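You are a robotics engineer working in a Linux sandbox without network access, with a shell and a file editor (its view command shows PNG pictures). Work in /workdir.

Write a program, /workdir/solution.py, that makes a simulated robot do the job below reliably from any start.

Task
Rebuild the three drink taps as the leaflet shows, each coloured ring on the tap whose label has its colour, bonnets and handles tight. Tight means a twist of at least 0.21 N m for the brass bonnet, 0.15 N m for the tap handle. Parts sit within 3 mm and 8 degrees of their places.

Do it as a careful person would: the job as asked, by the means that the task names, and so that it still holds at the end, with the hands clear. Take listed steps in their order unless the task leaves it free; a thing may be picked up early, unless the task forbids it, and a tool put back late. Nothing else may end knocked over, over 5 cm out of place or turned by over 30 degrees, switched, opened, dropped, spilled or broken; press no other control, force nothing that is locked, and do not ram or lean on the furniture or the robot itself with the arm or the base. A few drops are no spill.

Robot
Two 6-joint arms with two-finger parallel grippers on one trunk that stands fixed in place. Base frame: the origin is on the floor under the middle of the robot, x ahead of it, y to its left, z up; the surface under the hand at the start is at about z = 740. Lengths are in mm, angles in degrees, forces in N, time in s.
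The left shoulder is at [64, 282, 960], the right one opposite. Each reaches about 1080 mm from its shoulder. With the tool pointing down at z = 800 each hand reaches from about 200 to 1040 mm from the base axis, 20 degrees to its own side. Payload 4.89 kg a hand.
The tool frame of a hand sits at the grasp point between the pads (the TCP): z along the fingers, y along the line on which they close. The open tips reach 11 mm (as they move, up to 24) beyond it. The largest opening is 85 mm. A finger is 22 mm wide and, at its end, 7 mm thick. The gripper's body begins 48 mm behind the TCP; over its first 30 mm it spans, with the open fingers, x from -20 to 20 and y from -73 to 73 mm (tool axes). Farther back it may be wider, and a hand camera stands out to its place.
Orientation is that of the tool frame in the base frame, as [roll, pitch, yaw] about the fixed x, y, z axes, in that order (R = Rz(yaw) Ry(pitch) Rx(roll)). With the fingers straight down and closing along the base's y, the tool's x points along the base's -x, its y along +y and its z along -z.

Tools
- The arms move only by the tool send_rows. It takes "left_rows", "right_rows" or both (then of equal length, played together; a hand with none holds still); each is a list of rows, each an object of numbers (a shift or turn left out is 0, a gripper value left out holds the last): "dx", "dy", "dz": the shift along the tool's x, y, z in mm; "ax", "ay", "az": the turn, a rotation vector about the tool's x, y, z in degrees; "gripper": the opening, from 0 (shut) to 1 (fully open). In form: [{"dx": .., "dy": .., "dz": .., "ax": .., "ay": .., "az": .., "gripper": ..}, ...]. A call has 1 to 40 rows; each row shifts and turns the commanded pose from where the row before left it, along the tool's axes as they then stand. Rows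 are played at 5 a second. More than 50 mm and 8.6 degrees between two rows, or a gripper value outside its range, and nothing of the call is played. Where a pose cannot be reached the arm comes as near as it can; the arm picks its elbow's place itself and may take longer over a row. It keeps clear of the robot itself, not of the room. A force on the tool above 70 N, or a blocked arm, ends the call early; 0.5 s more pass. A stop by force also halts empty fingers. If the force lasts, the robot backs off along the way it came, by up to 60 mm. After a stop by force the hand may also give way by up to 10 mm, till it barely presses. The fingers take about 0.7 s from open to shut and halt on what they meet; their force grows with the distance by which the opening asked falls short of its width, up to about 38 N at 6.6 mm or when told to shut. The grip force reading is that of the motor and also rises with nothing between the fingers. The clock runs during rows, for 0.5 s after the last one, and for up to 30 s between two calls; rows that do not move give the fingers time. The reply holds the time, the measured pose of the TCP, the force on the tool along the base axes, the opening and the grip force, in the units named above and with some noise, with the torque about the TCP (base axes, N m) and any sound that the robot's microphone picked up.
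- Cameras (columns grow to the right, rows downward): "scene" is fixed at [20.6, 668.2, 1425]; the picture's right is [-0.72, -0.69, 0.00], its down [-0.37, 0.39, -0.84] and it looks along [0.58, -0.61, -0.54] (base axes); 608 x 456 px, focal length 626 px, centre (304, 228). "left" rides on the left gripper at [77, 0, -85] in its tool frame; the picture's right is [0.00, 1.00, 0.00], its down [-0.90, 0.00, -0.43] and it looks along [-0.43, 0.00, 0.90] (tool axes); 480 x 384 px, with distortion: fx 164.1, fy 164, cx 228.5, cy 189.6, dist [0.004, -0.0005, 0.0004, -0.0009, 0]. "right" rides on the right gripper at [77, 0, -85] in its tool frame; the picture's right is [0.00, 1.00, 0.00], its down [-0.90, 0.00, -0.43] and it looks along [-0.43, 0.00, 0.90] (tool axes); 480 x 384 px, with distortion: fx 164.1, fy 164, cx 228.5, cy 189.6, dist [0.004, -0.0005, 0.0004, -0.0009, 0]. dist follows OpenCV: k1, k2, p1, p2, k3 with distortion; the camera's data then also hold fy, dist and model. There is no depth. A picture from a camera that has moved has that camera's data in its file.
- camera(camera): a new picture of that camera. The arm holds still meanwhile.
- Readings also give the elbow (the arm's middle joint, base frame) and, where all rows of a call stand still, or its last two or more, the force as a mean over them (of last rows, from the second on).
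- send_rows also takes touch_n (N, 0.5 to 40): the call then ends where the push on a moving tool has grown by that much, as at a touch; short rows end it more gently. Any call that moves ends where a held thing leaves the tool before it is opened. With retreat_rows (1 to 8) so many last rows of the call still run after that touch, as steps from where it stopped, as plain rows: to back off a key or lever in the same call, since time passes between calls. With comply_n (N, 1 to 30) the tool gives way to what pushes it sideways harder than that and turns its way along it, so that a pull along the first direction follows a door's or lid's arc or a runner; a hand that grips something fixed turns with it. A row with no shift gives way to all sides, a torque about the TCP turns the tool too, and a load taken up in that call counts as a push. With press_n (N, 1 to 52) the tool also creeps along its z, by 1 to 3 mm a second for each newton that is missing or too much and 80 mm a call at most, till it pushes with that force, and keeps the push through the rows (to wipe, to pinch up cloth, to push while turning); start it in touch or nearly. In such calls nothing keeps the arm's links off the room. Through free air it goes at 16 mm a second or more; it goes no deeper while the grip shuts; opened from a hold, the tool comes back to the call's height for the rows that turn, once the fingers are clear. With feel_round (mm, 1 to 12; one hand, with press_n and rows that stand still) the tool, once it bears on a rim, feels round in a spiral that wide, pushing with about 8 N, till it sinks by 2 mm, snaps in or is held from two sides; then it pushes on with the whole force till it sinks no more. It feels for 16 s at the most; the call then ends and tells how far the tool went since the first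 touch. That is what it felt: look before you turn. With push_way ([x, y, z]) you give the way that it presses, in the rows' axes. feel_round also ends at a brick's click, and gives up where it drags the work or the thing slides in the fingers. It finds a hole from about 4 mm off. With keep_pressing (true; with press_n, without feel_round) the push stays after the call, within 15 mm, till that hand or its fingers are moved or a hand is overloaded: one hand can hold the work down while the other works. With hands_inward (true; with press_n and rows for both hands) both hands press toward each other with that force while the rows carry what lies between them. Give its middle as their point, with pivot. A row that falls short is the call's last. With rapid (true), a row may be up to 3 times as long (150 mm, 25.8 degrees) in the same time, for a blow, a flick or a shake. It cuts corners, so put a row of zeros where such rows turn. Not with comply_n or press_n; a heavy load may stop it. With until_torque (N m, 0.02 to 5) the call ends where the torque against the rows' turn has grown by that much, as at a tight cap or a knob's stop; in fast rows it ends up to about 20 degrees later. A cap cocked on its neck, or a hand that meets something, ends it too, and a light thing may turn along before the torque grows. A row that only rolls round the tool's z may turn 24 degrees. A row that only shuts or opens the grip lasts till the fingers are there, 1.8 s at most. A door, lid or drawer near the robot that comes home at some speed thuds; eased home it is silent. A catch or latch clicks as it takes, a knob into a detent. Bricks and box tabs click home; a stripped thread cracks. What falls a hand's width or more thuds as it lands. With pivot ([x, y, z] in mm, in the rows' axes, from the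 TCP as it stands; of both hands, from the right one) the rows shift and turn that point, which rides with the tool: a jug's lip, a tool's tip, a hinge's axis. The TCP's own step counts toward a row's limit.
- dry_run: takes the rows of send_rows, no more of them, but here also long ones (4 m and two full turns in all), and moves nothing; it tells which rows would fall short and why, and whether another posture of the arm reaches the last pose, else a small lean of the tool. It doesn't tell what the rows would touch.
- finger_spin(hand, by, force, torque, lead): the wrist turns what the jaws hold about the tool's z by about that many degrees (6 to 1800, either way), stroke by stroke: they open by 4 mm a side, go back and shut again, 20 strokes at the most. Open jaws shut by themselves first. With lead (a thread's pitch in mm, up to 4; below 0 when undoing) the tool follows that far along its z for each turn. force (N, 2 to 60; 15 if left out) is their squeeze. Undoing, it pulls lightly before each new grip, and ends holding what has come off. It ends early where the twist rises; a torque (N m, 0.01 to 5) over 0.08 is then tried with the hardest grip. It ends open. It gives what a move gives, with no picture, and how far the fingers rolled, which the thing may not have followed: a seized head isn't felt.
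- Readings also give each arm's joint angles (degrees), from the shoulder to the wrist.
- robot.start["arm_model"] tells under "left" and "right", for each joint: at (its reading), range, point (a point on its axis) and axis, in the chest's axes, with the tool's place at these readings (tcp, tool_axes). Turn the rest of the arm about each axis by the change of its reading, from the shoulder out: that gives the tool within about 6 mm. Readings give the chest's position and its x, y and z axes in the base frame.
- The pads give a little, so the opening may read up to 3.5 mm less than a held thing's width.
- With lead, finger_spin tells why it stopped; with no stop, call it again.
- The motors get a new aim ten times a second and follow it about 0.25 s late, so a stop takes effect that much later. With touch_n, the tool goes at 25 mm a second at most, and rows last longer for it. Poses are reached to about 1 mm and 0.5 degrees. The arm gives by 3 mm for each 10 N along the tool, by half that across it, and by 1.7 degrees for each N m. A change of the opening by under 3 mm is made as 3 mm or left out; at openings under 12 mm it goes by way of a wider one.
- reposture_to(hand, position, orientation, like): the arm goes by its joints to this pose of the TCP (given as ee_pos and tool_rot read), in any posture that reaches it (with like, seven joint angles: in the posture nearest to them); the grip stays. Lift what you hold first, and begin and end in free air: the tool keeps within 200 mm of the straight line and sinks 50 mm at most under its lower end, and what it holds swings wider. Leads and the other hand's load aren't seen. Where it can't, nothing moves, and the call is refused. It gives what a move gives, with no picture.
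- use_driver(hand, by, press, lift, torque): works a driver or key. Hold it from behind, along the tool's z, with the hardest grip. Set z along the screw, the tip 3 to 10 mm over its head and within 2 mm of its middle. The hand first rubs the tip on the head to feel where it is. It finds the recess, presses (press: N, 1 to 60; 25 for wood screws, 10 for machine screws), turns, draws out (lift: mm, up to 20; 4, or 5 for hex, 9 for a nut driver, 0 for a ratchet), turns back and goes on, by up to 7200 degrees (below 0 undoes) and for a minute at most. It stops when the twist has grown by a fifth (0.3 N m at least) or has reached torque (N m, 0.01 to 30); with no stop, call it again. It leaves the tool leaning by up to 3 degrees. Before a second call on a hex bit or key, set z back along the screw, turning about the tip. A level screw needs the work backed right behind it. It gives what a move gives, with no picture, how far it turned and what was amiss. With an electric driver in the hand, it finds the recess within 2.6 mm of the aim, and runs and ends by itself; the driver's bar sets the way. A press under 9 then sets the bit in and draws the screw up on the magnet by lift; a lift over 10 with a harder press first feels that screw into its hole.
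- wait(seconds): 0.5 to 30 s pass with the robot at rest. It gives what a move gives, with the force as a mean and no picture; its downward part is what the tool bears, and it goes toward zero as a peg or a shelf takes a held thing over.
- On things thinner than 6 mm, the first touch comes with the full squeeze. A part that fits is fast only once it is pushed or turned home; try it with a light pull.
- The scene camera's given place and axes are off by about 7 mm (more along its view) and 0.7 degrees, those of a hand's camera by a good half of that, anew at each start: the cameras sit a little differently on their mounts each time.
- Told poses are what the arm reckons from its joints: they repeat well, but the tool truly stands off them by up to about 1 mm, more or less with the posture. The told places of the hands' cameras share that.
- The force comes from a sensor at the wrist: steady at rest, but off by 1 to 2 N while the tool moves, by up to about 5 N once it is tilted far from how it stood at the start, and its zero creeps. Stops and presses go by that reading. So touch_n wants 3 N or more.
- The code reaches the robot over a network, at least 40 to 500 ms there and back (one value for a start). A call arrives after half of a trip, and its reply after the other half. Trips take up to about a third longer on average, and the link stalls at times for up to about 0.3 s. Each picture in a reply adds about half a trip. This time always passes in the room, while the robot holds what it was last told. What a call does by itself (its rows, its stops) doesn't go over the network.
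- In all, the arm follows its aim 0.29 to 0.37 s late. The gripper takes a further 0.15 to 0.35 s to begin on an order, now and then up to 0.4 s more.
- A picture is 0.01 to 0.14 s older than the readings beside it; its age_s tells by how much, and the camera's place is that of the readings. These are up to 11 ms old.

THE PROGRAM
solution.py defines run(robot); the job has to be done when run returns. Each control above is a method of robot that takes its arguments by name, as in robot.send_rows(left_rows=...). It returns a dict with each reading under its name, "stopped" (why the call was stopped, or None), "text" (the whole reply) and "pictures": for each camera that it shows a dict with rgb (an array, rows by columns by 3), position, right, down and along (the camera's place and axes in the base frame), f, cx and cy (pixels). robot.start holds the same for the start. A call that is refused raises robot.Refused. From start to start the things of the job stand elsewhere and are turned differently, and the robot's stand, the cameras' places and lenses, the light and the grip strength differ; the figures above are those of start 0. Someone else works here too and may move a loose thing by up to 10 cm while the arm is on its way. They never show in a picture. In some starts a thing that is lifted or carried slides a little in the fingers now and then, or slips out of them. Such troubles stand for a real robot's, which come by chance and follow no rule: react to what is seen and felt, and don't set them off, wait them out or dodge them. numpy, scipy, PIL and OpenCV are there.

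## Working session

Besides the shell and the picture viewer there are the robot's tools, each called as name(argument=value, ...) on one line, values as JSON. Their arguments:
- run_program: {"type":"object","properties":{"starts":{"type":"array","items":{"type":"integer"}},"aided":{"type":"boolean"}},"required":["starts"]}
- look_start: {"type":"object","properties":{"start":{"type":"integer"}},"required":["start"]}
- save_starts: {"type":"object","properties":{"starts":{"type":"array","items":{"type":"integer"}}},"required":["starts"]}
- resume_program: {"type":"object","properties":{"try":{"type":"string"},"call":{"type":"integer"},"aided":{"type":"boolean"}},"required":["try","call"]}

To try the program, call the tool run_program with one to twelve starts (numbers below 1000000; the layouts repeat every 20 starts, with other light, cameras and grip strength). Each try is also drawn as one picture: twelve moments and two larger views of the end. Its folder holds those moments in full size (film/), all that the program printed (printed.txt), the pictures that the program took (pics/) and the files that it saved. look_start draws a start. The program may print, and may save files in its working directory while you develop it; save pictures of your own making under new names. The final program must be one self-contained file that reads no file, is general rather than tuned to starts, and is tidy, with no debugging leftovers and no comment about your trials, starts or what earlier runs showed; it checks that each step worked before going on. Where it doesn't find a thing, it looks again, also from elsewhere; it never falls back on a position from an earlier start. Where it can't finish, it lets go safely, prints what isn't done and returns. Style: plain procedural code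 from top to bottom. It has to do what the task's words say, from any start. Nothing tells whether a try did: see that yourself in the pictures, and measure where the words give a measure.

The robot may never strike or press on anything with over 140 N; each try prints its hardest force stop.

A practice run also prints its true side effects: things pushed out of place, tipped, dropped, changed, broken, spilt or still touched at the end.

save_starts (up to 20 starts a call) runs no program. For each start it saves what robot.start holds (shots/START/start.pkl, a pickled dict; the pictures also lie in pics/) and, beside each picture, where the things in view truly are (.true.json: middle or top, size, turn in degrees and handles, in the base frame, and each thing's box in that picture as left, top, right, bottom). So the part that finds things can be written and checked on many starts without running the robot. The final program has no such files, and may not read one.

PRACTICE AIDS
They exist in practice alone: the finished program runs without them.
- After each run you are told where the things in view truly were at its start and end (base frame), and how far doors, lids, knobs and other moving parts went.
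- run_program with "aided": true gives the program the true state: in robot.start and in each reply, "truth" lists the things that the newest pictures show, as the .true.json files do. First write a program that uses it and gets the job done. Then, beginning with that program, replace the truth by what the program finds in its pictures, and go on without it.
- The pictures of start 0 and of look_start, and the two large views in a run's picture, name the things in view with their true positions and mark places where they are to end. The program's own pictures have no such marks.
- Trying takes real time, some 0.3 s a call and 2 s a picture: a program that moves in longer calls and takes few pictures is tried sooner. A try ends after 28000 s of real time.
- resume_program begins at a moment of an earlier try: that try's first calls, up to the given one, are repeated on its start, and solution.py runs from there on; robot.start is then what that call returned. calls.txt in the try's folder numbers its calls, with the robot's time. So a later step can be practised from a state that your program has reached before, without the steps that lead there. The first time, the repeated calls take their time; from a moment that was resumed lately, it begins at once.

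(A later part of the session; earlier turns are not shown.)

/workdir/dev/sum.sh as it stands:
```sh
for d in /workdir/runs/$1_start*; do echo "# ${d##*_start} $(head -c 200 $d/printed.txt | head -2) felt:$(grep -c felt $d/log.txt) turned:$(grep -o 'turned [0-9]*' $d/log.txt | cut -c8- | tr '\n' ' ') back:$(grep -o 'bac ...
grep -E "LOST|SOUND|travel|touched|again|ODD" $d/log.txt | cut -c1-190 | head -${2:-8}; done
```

run_program(starts=[121,122,123,124,126,128,130,131,132,133,134,135], aided=true)

```text
start 121: the program ran to its end; ended at 1252 s after 585 calls; force stops 0; side effects: none; picture: runs/022_start121/film.png
truly, at the start (base frame, mm): tap head middle [584.0, 63.0, 796.0], turned -13.0 degrees; tap lever middle [675.0, 245.0, 777.0], turned -74.0 degrees; nylon bush middle [823.0, 7.0, 744.0], turned 172.0 degrees; blue ring middle [594.0, -375.0, 747.0], turned -20.0 degrees; tap lever middle [732.0, 261.0, 777.0], turned -74.0 degrees; nylon bush middle [771.0, -279.0, 744.0], turned 47.0 degrees; red ring middle [557.0, -227.0, 747.0], turned -128.0 degrees; tap lever middle [790.0, 278.0, 777.0], turned -74.0 degrees; nylon bush middle [717.0, -239.0, 744.0], turned 24.0 degrees; yellow ring middle [584.0, -110.0, 747.0], turned 57.0 degrees; brass bonnet middle [501.0, -303.0, 750.0], turned -174.0 degrees; tap handle middle [658.0, 302.0, 810.0], turned 106.0 degrees; brass bonnet middle [721.0, -102.0, 750.0], turned 36.0 degrees; tap handle middle [716.0, 319.0, 810.0], turned 106.0 degrees; brass bonnet middle [805.0, -87.0, 750.0], turned 65.0 degrees; tap handle middle [773.0, 336.0, 810.0], turned 106.0 degrees
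truly, at the end (base frame, mm): tap head middle [584.0, 62.0, 796.0], turned -13.0 degrees; blue ring middle [492.0, 63.0, 872.0], turned 64.0 degrees; red ring middle [580.0, 43.0, 872.0], turned -122.0 degrees; yellow ring middle [668.0, 23.0, 872.0], turned 64.0 degrees; brass bonnet middle [580.0, 43.0, 854.0], turned -173.0 degrees; tap handle middle [492.0, 63.0, 925.0], turned 38.0 degrees; brass bonnet middle [492.0, 63.0, 854.0], turned 36.0 degrees; tap handle middle [580.0, 43.0, 925.0], turned 18.0 degrees; brass bonnet middle [668.0, 23.0, 854.0], turned 145.0 degrees; tap handle middle [668.0, 23.0, 925.0], turned 22.0 degrees; catch cup middle [615.0, 610.0, 769.0], turned -90.0 degrees

start 122: the program ran to its end; ended at 922 s after 537 calls; force stops 0; side effects: none; picture: runs/022_start122/film.png
truly, at the start (base frame, mm): tap head middle [635.0, -20.0, 796.0], turned -78.0 degrees; tap lever middle [622.0, 332.0, 777.0], turned -122.0 degrees; nylon bush middle [473.0, 204.0, 744.0], turned -179.0 degrees; blue ring middle [479.0, 29.0, 747.0], turned 59.0 degrees; tap lever middle [673.0, 300.0, 777.0], turned -122.0 degrees; nylon bush middle [700.0, -319.0, 744.0], turned -59.0 degrees; red ring middle [523.0, -288.0, 747.0], turned 30.0 degrees; tap lever middle [724.0, 268.0, 777.0], turned -122.0 degrees; nylon bush middle [631.0, -259.0, 744.0], turned -102.0 degrees; yellow ring middle [735.0, -217.0, 747.0], turned 78.0 degrees; brass bonnet middle [377.0, -8.0, 750.0], turned -176.0 degrees; tap handle middle [655.0, 383.0, 810.0], turned 58.0 degrees; brass bonnet middle [478.0, -129.0, 750.0], turned 6.0 degrees; tap handle middle [705.0, 351.0, 810.0], turned 58.0 degrees; brass bonnet middle [379.0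, -89.0, 750.0], turned 178.0 degrees; tap handle middle [756.0, 319.0, 810.0], turned 58.0 degrees
truly, at the end (base frame, mm): tap head middle [635.0, -20.0, 796.0], turned -78.0 degrees; blue ring middle [596.0, 63.0, 872.0], turned 68.0 degrees; red ring middle [615.0, -24.0, 872.0], turned 39.0 degrees; yellow ring middle [634.0, -112.0, 872.0], turned -68.0 degrees; brass bonnet middle [597.0, 64.0, 854.0], turned -175.0 degrees; tap handle middle [596.0, 64.0, 925.0], turned -43.0 degrees; brass bonnet middle [635.0, -112.0, 854.0], turned -3.0 degrees; tap handle middle [615.0, -24.0, 925.0], turned -44.0 degrees; brass bonnet middle [616.0, -24.0, 854.0], turned 179.0 degrees; tap handle middle [635.0, -112.0, 925.0], turned -41.0 degrees

start 123: the program ran to its end; ended at 1161 s after 629 calls; force stops 0; side effects: none; picture: runs/022_start123/film.png
truly, at the start (base frame, mm): tap head middle [493.0, -49.0, 796.0], turned -175.0 degrees; tap lever middle [624.0, 250.0, 777.0], turned -73.0 degrees; nylon bush middle [674.0, 39.0, 744.0], turned 163.0 degrees; blue ring middle [640.0, -284.0, 747.0], turned 84.0 degrees; tap lever middle [681.0, 267.0, 777.0], turned -73.0 degrees; nylon bush middle [724.0, -2.0, 744.0], turned -68.0 degrees; red ring middle [567.0, -284.0, 747.0], turned -140.0 degrees; tap lever middle [739.0, 285.0, 777.0], turned -73.0 degrees; nylon bush middle [713.0, -178.0, 744.0], turned 52.0 degrees; yellow ring middle [690.0, -282.0, 747.0], turned 123.0 degrees; brass bonnet middle [600.0, -208.0, 750.0], turned -104.0 degrees; tap handle middle [607.0, 307.0, 810.0], turned 107.0 degrees; brass bonnet middle [652.0, -349.0, 750.0], turned -94.0 degrees; tap handle middle [664.0, 325.0,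 810.0], turned 107.0 degrees; brass bonnet middle [465.0, -325.0, 750.0], turned 21.0 degrees; tap handle middle [721.0, 342.0, 810.0], turned 107.0 degrees
truly, at the end (base frame, mm): tap head middle [493.0, -49.0, 796.0], turned -174.0 degrees; blue ring middle [581.0, -20.0, 872.0], turned 73.0 degrees; red ring middle [491.0, -29.0, 872.0], turned 170.0 degrees; yellow ring middle [402.0, -38.0, 872.0], turned 113.0 degrees; brass bonnet middle [581.0, -20.0, 854.0], turned -67.0 degrees; tap handle middle [581.0, -20.0, 925.0], turned -123.0 degrees; brass bonnet middle [402.0, -38.0, 854.0], turned -127.0 degrees; tap handle middle [491.0, -29.0, 925.0], turned -123.0 degrees; brass bonnet middle [491.0, -29.0, 854.0], turned 8.0 degrees; tap handle middle [402.0, -38.0, 925.0], turned -132.0 degrees; catch cup middle [515.0, 560.0, 769.0], turned -90.0 degrees; grind collar middle [595.0, 605.0, 755.0], turned 90.0 degrees

start 124: the program ran to its end; ended at 971 s after 540 calls; force stops 0; side effects: none; picture: runs/022_start124/film.png
truly, at the start (base frame, mm): tap head middle [591.0, 26.0, 796.0], turned 79.0 degrees; tap lever middle [479.0, 277.0, 777.0], turned -112.0 degrees; nylon bush middle [447.0, 123.0, 744.0], turned -179.0 degrees; blue ring middle [639.0, -165.0, 747.0], turned 17.0 degrees; tap lever middle [534.0, 254.0, 777.0], turned -112.0 degrees; nylon bush middle [584.0, -257.0, 744.0], turned 81.0 degrees; red ring middle [431.0, -109.0, 747.0], turned -113.0 degrees; tap lever middle [590.0, 232.0, 777.0], turned -112.0 degrees; nylon bush middle [799.0, 73.0, 744.0], turned 88.0 degrees; yellow ring middle [701.0, -167.0, 747.0], turned 2.0 degrees; brass bonnet middle [360.0, -143.0, 750.0],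 turned 81.0 degrees; tap handle middle [502.0, 333.0, 810.0], turned 68.0 degrees; brass bonnet middle [519.0, -229.0, 750.0], turned 150.0 degrees; tap handle middle [557.0, 310.0, 810.0], turned 68.0 degrees; brass bonnet middle [522.0, -287.0, 750.0], turned 151.0 degrees; tap handle middle [613.0, 287.0, 810.0], turned 68.0 degrees
truly, at the end (base frame, mm): tap head middle [591.0, 26.0, 796.0], turned 79.0 degrees; blue ring middle [594.0, -66.0, 872.0], turned -68.0 degrees; red ring middle [611.0, 22.0, 872.0], turned 74.0 degrees; yellow ring middle [628.0, 111.0, 872.0], turned -180.0 degrees; brass bonnet middle [594.0, -66.0, 854.0], turned 60.0 degrees; tap handle middle [594.0, -66.0, 925.0], turned 126.0 degrees; brass bonnet middle [611.0, 23.0, 854.0], turned 82.0 degrees; tap handle middle [611.0, 22.0, 925.0], turned 120.0 degrees; brass bonnet middle [628.0, 111.0, 854.0], turned 158.0 degrees; tap handle middle [628.0, 111.0, 925.0], turned 112.0 degrees; catch cup middle [515.0, 610.0, 769.0], turned -90.0 degrees; thumb nut middle [515.0, 690.0, 747.0], turned 90.0 degrees; grind collar middle [595.0, 655.0, 755.0], turned 90.0 degrees; drying rack middle [546.0, 282.0, 758.0], turned -112.0 degrees

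start 126: the program ran to its end; ended at 1018 s after 555 calls; force stops 0; side effects: none; picture: runs/022_start126/film.png
truly, at the start (base frame, mm): tap head middle [647.0, -12.0, 796.0], turned -103.0 degrees; tap lever middle [562.0, 228.0, 777.0], turned -69.0 degrees; nylon bush middle [734.0, -216.0, 744.0], turned 95.0 degrees; blue ring middle [471.0, -268.0, 747.0], turned 113.0 degrees; tap lever middle [619.0, 250.0, 777.0], turned -69.0 degrees; nylon bush middle [389.0, -158.0, 744.0], turned -107.0 degrees; red ring middle [480.0, -73.0, 747.0], turned 61.0 degrees; tap lever middle [675.0, 271.0, 777.0], turned -69.0 degrees; nylon bush middle [451.0, -149.0, 744.0], turned 68.0 degrees; yellow ring middle [369.0, -99.0, 747.0], turned -131.0 degrees; brass bonnet middle [648.0, -307.0, 750.0], turned 37.0 degrees; tap handle middle [541.0, 285.0, 810.0], turned 111.0 degrees; brass bonnet middle [665.0, -396.0, 750.0], turned 110.0 degrees; tap handle middle [597.0, 306.0, 810.0], turned 111.0 degrees; brass bonnet middle [556.0, -296.0, 750.0], turned -68.0 degrees; tap handle middle [653.0, 327.0, 810.0], turned 111.0 degrees
truly, at the end (base frame, mm): tap head middle [646.0, -12.0, 796.0], turned -103.0 degrees; blue ring middle [647.0, 80.0, 872.0], turned 122.0 degrees; red ring middle [626.0, -7.0, 872.0], turned 61.0 degrees; yellow ring middle [606.0, -95.0, 872.0], turned -132.0 degrees; brass bonnet middle [627.0, -8.0, 854.0], turned 18.0 degrees; tap handle middle [647.0, 80.0, 925.0], turned -63.0 degrees; brass bonnet middle [607.0, -95.0, 854.0], turned 109.0 degrees; tap handle middle [627.0, -8.0, 925.0], turned -60.0 degrees; brass bonnet middle [647.0, 80.0, 854.0], turned -79.0 degrees; tap handle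 middle [607.0, -95.0, 925.0], turned -67.0 degrees; catch cup middle [515.0, 560.0, 769.0], turned -90.0 degrees; grind collar middle [595.0, 605.0, 755.0], turned 90.0 degrees

start 128: the program ran to its end; ended at 1039 s after 557 calls; force stops 0; side effects: none; picture: runs/022_start128/film.png
truly, at the start (base frame, mm): tap head middle [531.0, 35.0, 796.0], turned 12.0 degrees; tap lever middle [530.0, 274.0, 777.0], turned -115.0 degrees; nylon bush middle [715.0, -246.0, 744.0], turned -43.0 degrees; blue ring middle [533.0, -114.0, 747.0], turned 23.0 degrees; tap lever middle [585.0, 248.0, 777.0], turned -115.0 degrees; nylon bush middle [634.0, -253.0, 744.0], turned -90.0 degrees; red ring middle [641.0, -116.0, 747.0], turned -79.0 degrees; tap lever middle [639.0, 223.0, 777.0], turned -115.0 degrees; nylon bush middle [581.0, -153.0, 744.0], turned 118.0 degrees; yellow ring middle [613.0, -207.0, 747.0], turned -42.0 degrees; brass bonnet middle [488.0, -309.0, 750.0], turned -121.0 degrees; tap handle middle [556.0, 328.0, 810.0], turned 65.0 degrees; brass bonnet middle [650.0, -423.0, 750.0], turned 155.0 degrees; tap handle middle [610.0, 303.0, 810.0], turned 65.0 degrees; brass bonnet middle [434.0, -192.0, 750.0], turned 27.0 degrees; tap handle middle [664.0, 277.0, 810.0], turned 65.0 degrees
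truly, at the end (base frame, mm): tap head middle [531.0, 35.0, 796.0], turned 12.0 degrees; blue ring middle [447.0, -5.0, 872.0], turned 29.0 degrees; red ring middle [535.0, 15.0, 872.0], turned -77.0 degrees; yellow ring middle [623.0, 34.0, 872.0], turned -41.0 degrees; brass bonnet middle [535.0, 15.0, 854.0], turned -131.0 degrees; tap handle middle [447.0, -4.0, 925.0], turned 58.0 degrees; brass bonnet middle [623.0, 34.0, 854.0], turned -114.0 degrees; tap handle middle [535.0, 15.0, 925.0], turned 52.0 degrees; brass bonnet middle [447.0, -4.0, 854.0], turned 27.0 degrees; tap handle middle [623.0, 34.0, 925.0], turned 54.0 degrees; catch cup middle [515.0, 560.0, 769.0], turned -90.0 degrees; grind collar middle [595.0, 605.0, 755.0], turned 90.0 degrees; ring burr middle [590.0, 705.0, 754.0], turned -90.0 degrees

start 130: the program ran to its end; ended at 969 s after 557 calls; force stops 0; side effects: none; picture: runs/022_start130/film.png
truly, at the start (base frame, mm): tap head middle [670.0, 90.0, 796.0], turned -90.0 degrees; tap lever middle [664.0, 285.0, 777.0], turned -86.0 degrees; nylon bush middle [677.0, -97.0, 744.0], turned 70.0 degrees; blue ring middle [602.0, -319.0, 747.0], turned 172.0 degrees; tap lever middle [724.0, 289.0, 777.0], turned -86.0 degrees; red ring middle [545.0, -92.0, 747.0], turned 33.0 degrees; tap lever middle [784.0, 293.0, 777.0], turned -86.0 degrees; nylon bush middle [476.0, 33.0, 744.0], turned -161.0 degrees; yellow ring middle [450.0, 80.0, 747.0], turned -107.0 degrees; brass bonnet middle [538.0, -293.0, 750.0], turned 75.0 degrees; tap handle middle [660.0, 345.0, 810.0], turned 94.0 degrees; brass bonnet middle [561.0, -205.0, 750.0], turned 61.0 degrees; tap handle middle [720.0, 349.0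, 810.0], turned 94.0 degrees; brass bonnet middle [720.0, -190.0, 750.0], turned -93.0 degrees; tap handle middle [780.0, 353.0, 810.0], turned 94.0 degrees; drying rack middle [722.0, 319.0, 758.0], turned -86.0 degrees
truly, at the end (base frame, mm): tap head middle [669.0, 90.0, 796.0], turned -90.0 degrees; blue ring middle [649.0, 180.0, 872.0], turned 179.0 degrees; red ring middle [649.0, 90.0, 872.0], turned 42.0 degrees; yellow ring middle [649.0, 0.0, 872.0], turned -102.0 degrees; brass bonnet middle [649.0, 90.0, 854.0], turned 76.0 degrees; tap handle middle [649.0, 180.0, 925.0], turned -60.0 degrees; brass bonnet middle [649.0, 180.0, 854.0], turned 64.0 degrees; tap handle middle [649.0, 90.0, 925.0], turned -62.0 degrees; brass bonnet middle [649.0, 0.0, 854.0], turned -112.0 degrees; tap handle middle [649.0, 0.0, 925.0], turned -53.0 degrees; catch cup middle [565.0, 660.0, 769.0], turned -90.0 degrees; grind collar middle [645.0, 705.0, 755.0], turned 90.0 degrees

start 131: the program ran to its end; ended at 1170 s after 605 calls; force stops 0; side effects: none; picture: runs/022_start131/film.png
truly, at the start (base frame, mm): tap head middle [733.0, 110.0, 796.0], turned -100.0 degrees; tap lever middle [617.0, 321.0, 777.0], turned -59.0 degrees; nylon bush middle [568.0, 230.0, 744.0], turned 70.0 degrees; blue ring middle [648.0, -146.0, 747.0], turned 60.0 degrees; tap lever middle [668.0, 353.0, 777.0], turned -59.0 degrees; nylon bush middle [702.0, -163.0, 744.0], turned 166.0 degrees; red ring middle [655.0, -202.0, 747.0], turned 133.0 degrees; tap lever middle [719.0, 384.0, 777.0], turned -59.0 degrees; nylon bush middle [529.0, -187.0, 744.0], turned 47.0 degrees; yellow ring middle [580.0, 10.0, 747.0], turned 114.0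 degrees; brass bonnet middle [800.0, -89.0, 750.0], turned 113.0 degrees; tap handle middle [585.0, 372.0, 810.0], turned 121.0 degrees; brass bonnet middle [804.0, -246.0, 750.0], turned -109.0 degrees; tap handle middle [636.0, 404.0, 810.0], turned 121.0 degrees; brass bonnet middle [524.0, 29.0, 750.0], turned 34.0 degrees; tap handle middle [688.0, 435.0, 810.0], turned 121.0 degrees
truly, at the end (base frame, mm): tap head middle [733.0, 111.0, 796.0], turned -100.0 degrees; blue ring middle [728.0, 203.0, 872.0], turned 74.0 degrees; red ring middle [713.0, 115.0, 872.0], turned 138.0 degrees; yellow ring middle [696.0, 26.0, 872.0], turned 123.0 degrees; brass bonnet middle [713.0, 115.0, 854.0], turned 98.0 degrees; tap handle middle [729.0, 203.0, 925.0], turned -61.0 degrees; brass bonnet middle [697.0, 26.0, 854.0], turned -132.0 degrees; tap handle middle [713.0, 115.0, 925.0], turned -67.0 degrees; brass bonnet middle [729.0, 203.0, 854.0], turned 36.0 degrees; tap handle middle [697.0, 26.0, 925.0], turned -66.0 degrees; catch cup middle [615.0, 660.0, 769.0], turned -90.0 degrees; drying rack middle [652.0, 378.0, 758.0], turned -59.0 degrees

start 132: the program ran to its end; ended at 599 s after 339 calls; force stops 0; side effects: none; picture: runs/022_start132/film.png
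truly, at the start (base frame, mm): tap head middle [516.0, 8.0, 796.0], turned 168.0 degrees; tap lever middle [606.0, 255.0, 777.0], turned -56.0 degrees; nylon bush middle [716.0, -103.0, 744.0], turned 148.0 degrees; blue ring middle [394.0, -269.0, 747.0], turned 23.0 degrees; tap lever middle [656.0, 289.0, 777.0], turned -56.0 degrees; nylon bush middle [445.0, -223.0, 744.0], turned 57.0 degrees; red ring middle [736.0, -38.0, 747.0], turned -167.0 degrees; tap lever middle [705.0, 323.0, 777.0], turned -56.0 degrees; nylon bush middle [708.0, 129.0, 744.0], turned 96.0 degrees; yellow ring middle [663.0, -195.0, 747.0], turned 162.0 degrees; brass bonnet middle [602.0, -220.0, 750.0], turned -174.0 degrees; tap handle middle [572.0, 305.0, 810.0], turned 124.0 degrees; brass bonnet middle [671.0, -286.0, 750.0], turned -140.0 degrees; tap handle middle [622.0, 339.0, 810.0], turned 124.0 degrees; brass bonnet middle [468.0, -291.0, 750.0], turned -88.0 degrees; tap handle middle [672.0, 373.0, 810.0], turned 124.0 degrees
truly, at the end (base frame, mm): tap head middle [516.0, 8.0, 796.0], turned 168.0 degrees; tap lever middle [609.0, 9.0, 860.0], turned 167.0 degrees; nylon bush middle [433.0, 47.0, 856.0], turned -166.0 degrees; blue ring middle [394.0, -269.0, 747.0], turned 23.0 degrees; tap lever middle [521.0, 28.0, 860.0], turned 172.0 degrees; red ring middle [736.0, -38.0, 747.0], turned -167.0 degrees; tap lever middle [433.0, 48.0, 861.0], turned 162.0 degrees; yellow ring middle [663.0, -195.0, 747.0], turned 162.0 degrees; brass bonnet middle [521.0, 28.0, 854.0], turned -156.0 degrees; brass bonnet middle [671.0, -286.0, 750.0], turned -140.0 degrees; tap handle middle [622.0, 339.0, 810.0], turned 124.0 degrees; brass bonnet middle [609.0,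 8.0, 854.0], turned -104.0 degrees; tap handle middle [672.0, 373.0, 810.0], turned 124.0 degrees
Stopped: the bonnet could not be picked up. Not done: bonnet on tap 3, ring on tap 1, ring on tap 2, ring on tap 3, handle on tap 1, handle on tap 2, handle on tap 3.

start 133: the program ran to its end; ended at 1136 s after 620 calls; force stops 0; side effects: none; picture: runs/022_start133/film.png
truly, at the start (base frame, mm): tap head middle [768.0, 44.0, 796.0], turned -87.0 degrees; tap lever middle [612.0, 252.0, 777.0], turned -71.0 degrees; nylon bush middle [631.0, -1.0, 744.0], turned -14.0 degrees; blue ring middle [698.0, -175.0, 747.0], turned 66.0 degrees; tap lever middle [669.0, 271.0, 777.0], turned -71.0 degrees; nylon bush middle [497.0, -57.0, 744.0], turned 16.0 degrees; red ring middle [475.0, -168.0, 747.0], turned -68.0 degrees; tap lever middle [726.0, 290.0, 777.0], turned -71.0 degrees; nylon bush middle [829.0, -284.0, 744.0], turned 96.0 degrees; yellow ring middle [642.0, -348.0, 747.0], turned 175.0 degrees; brass bonnet middle [679.0, -296.0, 750.0], turned 66.0 degrees; tap handle middle [593.0, 309.0, 810.0], turned 109.0 degrees; brass bonnet middle [776.0, -181.0, 750.0], turned -144.0 degrees; tap handle middle [650.0, 328.0, 810.0], turned 109.0 degrees; brass bonnet middle [753.0, -286.0, 750.0], turned 166.0 degrees; tap handle middle [706.0, 347.0, 810.0], turned 109.0 degrees
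truly, at the end (base frame, mm): tap head middle [768.0, 44.0, 796.0], turned -87.0 degrees; blue ring middle [743.0, 133.0, 872.0], turned 75.0 degrees; red ring middle [748.0, 43.0, 872.0], turned -67.0 degrees; yellow ring middle [753.0, -47.0, 872.0], turned -176.0 degrees; brass bonnet middle [748.0, 43.0, 854.0], turned 61.0 degrees; tap handle middle [743.0, 133.0, 925.0], turned -52.0 degrees; brass bonnet middle [743.0, 133.0, 854.0], turned -138.0 degrees; tap handle middle [748.0, 43.0, 925.0], turned -53.0 degrees; brass bonnet middle [753.0, -47.0, 854.0], turned 178.0 degrees; tap handle middle [753.0, -47.0, 925.0], turned -63.0 degrees; catch cup middle [615.0, 610.0, 769.0], turned -90.0 degrees

start 134: the program ran to its end; ended at 963 s after 524 calls; force stops 0; side effects: none; picture: runs/022_start134/film.png
truly, at the start (base frame, mm): tap head middle [578.0, 32.0, 796.0], turned -4.0 degrees; tap lever middle [537.0, 236.0, 777.0], turned -70.0 degrees; nylon bush middle [407.0, -164.0, 744.0], turned -129.0 degrees; blue ring middle [467.0, -244.0, 747.0], turned -113.0 degrees; tap lever middle [593.0, 256.0, 777.0], turned -70.0 degrees; nylon bush middle [701.0, -304.0, 744.0], turned -87.0 degrees; red ring middle [660.0, -297.0, 747.0], turned -121.0 degrees; tap lever middle [649.0, 277.0, 777.0], turned -70.0 degrees; nylon bush middle [559.0, -231.0, 744.0], turned 127.0 degrees; yellow ring middle [470.0, -308.0, 747.0], turned 90.0 degrees; brass bonnet middle [632.0, -108.0, 750.0], turned 52.0 degrees; tap handle middle [516.0, 292.0, 810.0], turned 110.0 degrees; brass bonnet middle [553.0, -178.0, 750.0], turned -49.0 degrees; tap handle middle [572.0, 313.0, 810.0], turned 110.0 degrees; brass bonnet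 middle [682.0, -170.0, 750.0], turned 113.0 degrees; tap handle middle [629.0, 333.0, 810.0], turned 110.0 degrees
truly, at the end (base frame, mm): tap head middle [578.0, 32.0, 796.0], turned -4.0 degrees; blue ring middle [487.0, 19.0, 872.0], turned -108.0 degrees; red ring middle [576.0, 12.0, 872.0], turned -28.0 degrees; yellow ring middle [666.0, 5.0, 872.0], turned 89.0 degrees; brass bonnet middle [576.0, 12.0, 854.0], turned 47.0 degrees; tap handle middle [487.0, 19.0, 925.0], turned 42.0 degrees; brass bonnet middle [486.0, 19.0, 854.0], turned -49.0 degrees; tap handle middle [576.0, 12.0, 925.0], turned 30.0 degrees; brass bonnet middle [666.0, 5.0, 854.0], turned 105.0 degrees; tap handle middle [666.0, 5.0, 925.0], turned 33.0 degrees; catch cup middle [515.0, 610.0, 769.0], turned -90.0 degrees; grind collar middle [595.0, 655.0, 755.0], turned 90.0 degrees

start 135: the program ran to its end; ended at 1070 s after 556 calls; force stops 0; side effects: none; picture: runs/022_start135/film.png
truly, at the start (base frame, mm): tap head middle [614.0, 68.0, 796.0], turned -93.0 degrees; tap lever middle [564.0, 286.0, 777.0], turned -76.0 degrees; nylon bush middle [498.0, 49.0, 744.0], turned 6.0 degrees; blue ring middle [661.0, -375.0, 747.0], turned -162.0 degrees; tap lever middle [623.0, 300.0, 777.0], turned -76.0 degrees; nylon bush middle [370.0, -122.0, 744.0], turned -69.0 degrees; red ring middle [638.0, -180.0, 747.0], turned -87.0 degrees; tap lever middle [681.0, 314.0, 777.0], turned -76.0 degrees; nylon bush middle [501.0, -124.0, 744.0], turned 108.0 degrees; yellow ring middle [426.0, -164.0, 747.0], turned -2.0 degrees; brass bonnet middle [412.0, 18.0, 750.0], turned -145.0 degrees; tap handle middle [550.0, 345.0, 810.0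], turned 104.0 degrees; brass bonnet middle [564.0, -115.0, 750.0], turned 82.0 degrees; tap handle middle [609.0, 359.0, 810.0], turned 104.0 degrees; brass bonnet middle [474.0, -342.0, 750.0], turned 118.0 degrees; tap handle middle [667.0, 373.0, 810.0], turned 104.0 degrees
truly, at the end (base frame, mm): tap head middle [613.0, 69.0, 796.0], turned -93.0 degrees; blue ring middle [598.0, 159.0, 872.0], turned -178.0 degrees; red ring middle [593.0, 70.0, 872.0], turned -68.0 degrees; yellow ring middle [589.0, -20.0, 872.0], turned -3.0 degrees; brass bonnet middle [598.0, 160.0, 854.0], turned -152.0 degrees; tap handle middle [598.0, 159.0, 925.0], turned -56.0 degrees; brass bonnet middle [593.0, 70.0, 854.0], turned 16.0 degrees; tap handle middle [593.0, 70.0, 925.0], turned -63.0 degrees; brass bonnet middle [589.0, -20.0, 854.0], turned 110.0 degrees; tap handle middle [589.0, -20.0, 925.0], turned -59.0 degrees; catch cup middle [515.0, 610.0, 769.0], turned -90.0 degrees; grind collar middle [595.0, 655.0, 755.0], turned 90.0 degrees; drying rack middle [616.0, 330.0, 758.0], turned -76.0 degrees
```

```bash
cd /workdir && sh dev/sum.sh 022 5; sed -n '/== bonnet 2/,$p' runs/022_start132/log.txt | cut -c1-170; grep -c "parts" runs/022_start132/log.txt; grep -E "\] parts|right mount|take .* (bush|bonnet)" runs/022_start132/log.txt | cut -c1-420 | head -12
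```

```text
# 121  felt:4 turned:1113 1113 1130 1494 1508 1504  back:-0.02 -0.03 -0.02 
[103|126|189s] felt 3 [-3.53 -0.16  0.2 ] [0.2, 0.2, 0.3] stopped in row 5 (left hand): it sank and bears again, or is
[232|287|452s] felt 3 [-1.95 -0.46  8.9 ] [-0.1, 0.1, -0.3] stopped in row 5 (left hand): it sank and bears again, or is
[549|693|1163s] felt 3 [ 2.09 -1.35  0.6 ] [1.1, 1.1, 1.3] stopped in row 5 (left hand): it sank and bears again, or is
# 122  felt:2 turned:1088 1086 1102 1506 1505 1509  back:-0.01 -0.05 -0.33 
[317|405|522s] felt 3 [-0.05 -1.71 -0.2 ] [-0.1, 2.7, 0.8] stopped in row 5 (left hand): it sank and bears again, or is
[399|509|648s] felt 3 [ 0.34 -0.82  0.4 ] [-0.5, 1.0, 0.7] stopped in row 5 (left hand): it sank and bears again, or is
# 123  felt:5 turned:1144 1126 1108 1497 1492 1496  back:-0.36 -0.35 0.01 
[61|72|87s] felt 3 [-2.9  0.9 -0.3] [0.5, -1.0, 0.6] stopped in row 5 (left hand): it sank and bears again, or is
[83|101|119s] felt 3 [-0.25  2.69  0.4 ] [0.6, -0.7, -0.4] stopped in row 5 (left hand): it sank and bears again, or is
[129|164|225s] felt 6 [-0.54  1.53  0.1 ] [-0.1, 0.1, 1.1] stopped in row 5 (left hand): it sank and bears again, or is
# 124  felt:0 turned:1118 1129 1095 1499 1505 1520  back:-0.05 -0.33 -0.03 
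# 126  felt:3 turned:1101 1099 1094 1497 1496 1502  back:-0.01 -0.25 -0.31 
[299|374|508s] SOUND heard thud
[299|375|510s] travel stopped stopped in row 5 (right hand): the held thing left the tool; the commanded pose is now the measured one [ 534.7 -235.1  935.5]
[372|472|646s] felt 3 [-1.96  0.12  0.7 ] [1.1, 0.1, 1.7] stopped in row 5 (left hand): it sank and bears again, or is
[391|498|678s] felt 3 [-1.52  0.37  0.1 ] [1.8, -0.2, 1.2] stopped in row 5 (left hand): it sank and bears again, or is
[413|527|713s] felt 3 [ 0.55 -2.99  0.3 ] [0.2, 0.3, 2.0] stopped in row 5 (left hand): it sank and bears again, or is
# 128  felt:2 turned:1104 1115 1133 1500 1504 1496  back:-0.05 -0.4 -0.38 
[416|525|736s] felt 3 [-1.08 -2.18  0.4 ] [-0.3, 0.0, 1.3] stopped in row 5 (left hand): it sank and bears again, or is
[525|663|960s] felt 3 [-1.38 -3.07  0.2 ] [-1.1, 0.1, 0.5] stopped in row 5 (left hand): it sank and bears again, or is
# 130  felt:0 turned:1133 1113 1142 1517 1517 1510  back:-0.04 -0.04 -0.07 
# 131  felt:4 turned:1084 1103 1166 1502 1515 1508  back:-0.06 -0.04 -0.05 
[342|429|623s] SOUND heard thud
[343|431|625s] travel stopped stopped in row 1 (left hand): the held thing left the tool; the commanded pose is now the measured one [ 648.6 -141.7  945.9]
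[343|432|625s] LOST blue ring [ 648.6 -141.7  945.9] 0.0
[378|476|695s] felt 3 [-1.11 -0.47 -0.2 ] [0.2, 1.4, 0.6] stopped in row 5 (left hand): it sank and bears again, or is
[432|546|806s] felt 3 [-1.98 -0.45  0.1 ] [1.9, 0.7, 0.9] stopped in row 5 (left hand): it sank and bears again, or is
# 132 Stopped: the bonnet could not be picked up. Not done: bonnet on tap 3, ring on tap 1, ring on tap 2, ring on tap 3, handle on tap 1, handle on tap 2, handle on tap 3. felt:2 turned:1104 1090  back:
[82|99|125s] felt 3 [ 0.7  -0.28  1.8 ] [-0.4, -0.5, 1.6] stopped in row 5 (left hand): it sank and bears again, or is
[104|128|163s] felt 3 [1.12 1.08 0.5 ] [-0.2, -0.5, 1.1] stopped in row 5 (left hand): it sank and bears again, or is
# 133  felt:3 turned:1097 1120 1098 1508 1506 1514  back:-0.03 -0.42 -0.01 
[104|127|150s] felt 3 [ 1.08 -0.81  0.9 ] [-0.2, 0.9, 1.3] stopped in row 5 (left hand): it sank and bears again, or is
[303|379|526s] travel stopped stopped in row 4 (right hand): the held thing left the tool; the commanded pose is now the measured one [ 753.5 -285.1  925.8]
[321|400|555s] SOUND heard thud
[321|401|556s] travel stopped stopped in row 4 (right hand): the held thing left the tool; the commanded pose is now the measured one [ 619.5 -165.   807.9]
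[392|492|706s] felt 3 [-1.04  1.22  0.  ] [0.3, 0.4, 0.5] stopped in row 5 (left hand): it sank and bears again, or is
# 134  felt:1 turned:1106 1102 1100 1497 1504 1500  back:-0.03 -0.04 -0.36 
[367|468|644s] felt 3 [-1.32 -1.22  0.4 ] [1.5, 1.2, 0.5] stopped in row 5 (left hand): it sank and bears again, or is
# 135  felt:4 turned:1167 1111 1096 1509 1512 1507  back:-0.32 -0.02 -0.3 
[375|475|686s] felt 3 [0.48 0.11 0.5 ] [-0.3, 0.9, -0.3] stopped in row 5 (left hand): it sank and bears again, or is
[397|504|722s] felt 3 [-1.64 -0.67  0.5 ] [-0.3, 0.5, -0.7] stopped in row 5 (left hand): it sank and bears again, or is
[450|574|836s] felt 3 [-0.17  0.99  1.1 ] [-0.2, 0.0, 0.2] stopped in row 5 (left hand): it sank and bears again, or is
[510|651|966s] felt 3 [-0.07  1.39  0.1 ] [-0.4, 0.1, -0.1] stopped in row 5 (left hand): it sank and bears again, or is
[240|310|420s] == bonnet 2
[249|320|438s] right mount [ 671.56 -286.73    3.     -3.78] [ 670.5  -286.25]
[253|325|442s] take right bonnet [ 670.5  -286.25] [1.85 5.12] 90 0.81 0.25 yellow
[264|337|462s] take right bonnet [ 671.75 -286.  ] [ 0.86 -5.26] -70 0.76 0.23 yellow
[275|349|482s] take right bonnet [ 671.   -287.75] [ 2.19 -3.73] -70 0.79 0.23 yellow
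[286|361|503s] take right bonnet [ 671.25 -287.5 ] [ 0.1  -3.96] -70 0.77 0.31 yellow
[297|373|524s] take right bonnet [ 670.75 -287.75] [ 2.25 -5.06] -70 0.78 0.27 yellow
[308|385|543s] take right bonnet [ 671.   -287.75] [ 1.01 -3.22] -70 0.77 0.33 yellow
[319|397|563s] take right bonnet [ 671.   -287.75] [ 2.   -4.34] -70 0.76 0.27 yellow
[330|409|584s] take right bonnet [ 671.  -287.5] [ 1.55 -3.45] -70 0.78 0.25 yellow
[339|419|599s] END
1
[44|48|60s] parts [(-2.111327), (-0.6663842)] [640. 305. 304.] [('bush', ([ 445., -222.])), ('blue ring', ([ 393., -269.])), ('bonnet', ([ 467., -290.])), ('bonnet', ([ 601., -220.])), ('bush', ([706., 129.])), ('bush', ([ 716., -104.])), ('red ring', ([735., -39.])), ('yellow ring', ([ 663., -196.])), ('bonnet', ([ 670., -286.]))]
[112|138|173s] take left bush [706.5 129. ] [0.73 0.5 ] -103 0.95 0.81 blue
[130|162|199s] take left bush [ 445.   -222.25] [-0.08 -0.18] -104 0.97 0.73 blue
[148|186|224s] take left bush [ 715.5 -104. ] [0.89 0.89] -149 0.96 0.73 blue
[166|210|253s] take left bonnet [ 467.25 -290.5 ] [ 0.94 -0.36] -101 0.87 0.81 yellow
[206|263|341s] take left bonnet [ 600.75 -220.25] [ 0.88 -0.23] -126 0.85 0.77 yellow
[249|320|438s] right mount [ 671.56 -286.73    3.     -3.78] [ 670.5  -286.25]
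[253|325|442s] take right bonnet [ 670.5  -286.25] [1.85 5.12] 90 0.81 0.25 yellow
[264|337|462s] take right bonnet [ 671.75 -286.  ] [ 0.86 -5.26] -70 0.76 0.23 yellow
[275|349|482s] take right bonnet [ 671.   -287.75] [ 2.19 -3.73] -70 0.79 0.23 yellow
[286|361|503s] take right bonnet [ 671.25 -287.5 ] [ 0.1  -3.96] -70 0.77 0.31 yellow
[297|373|524s] take right bonnet [ 670.75 -287.75] [ 2.25 -5.06] -70 0.78 0.27 yellow
```

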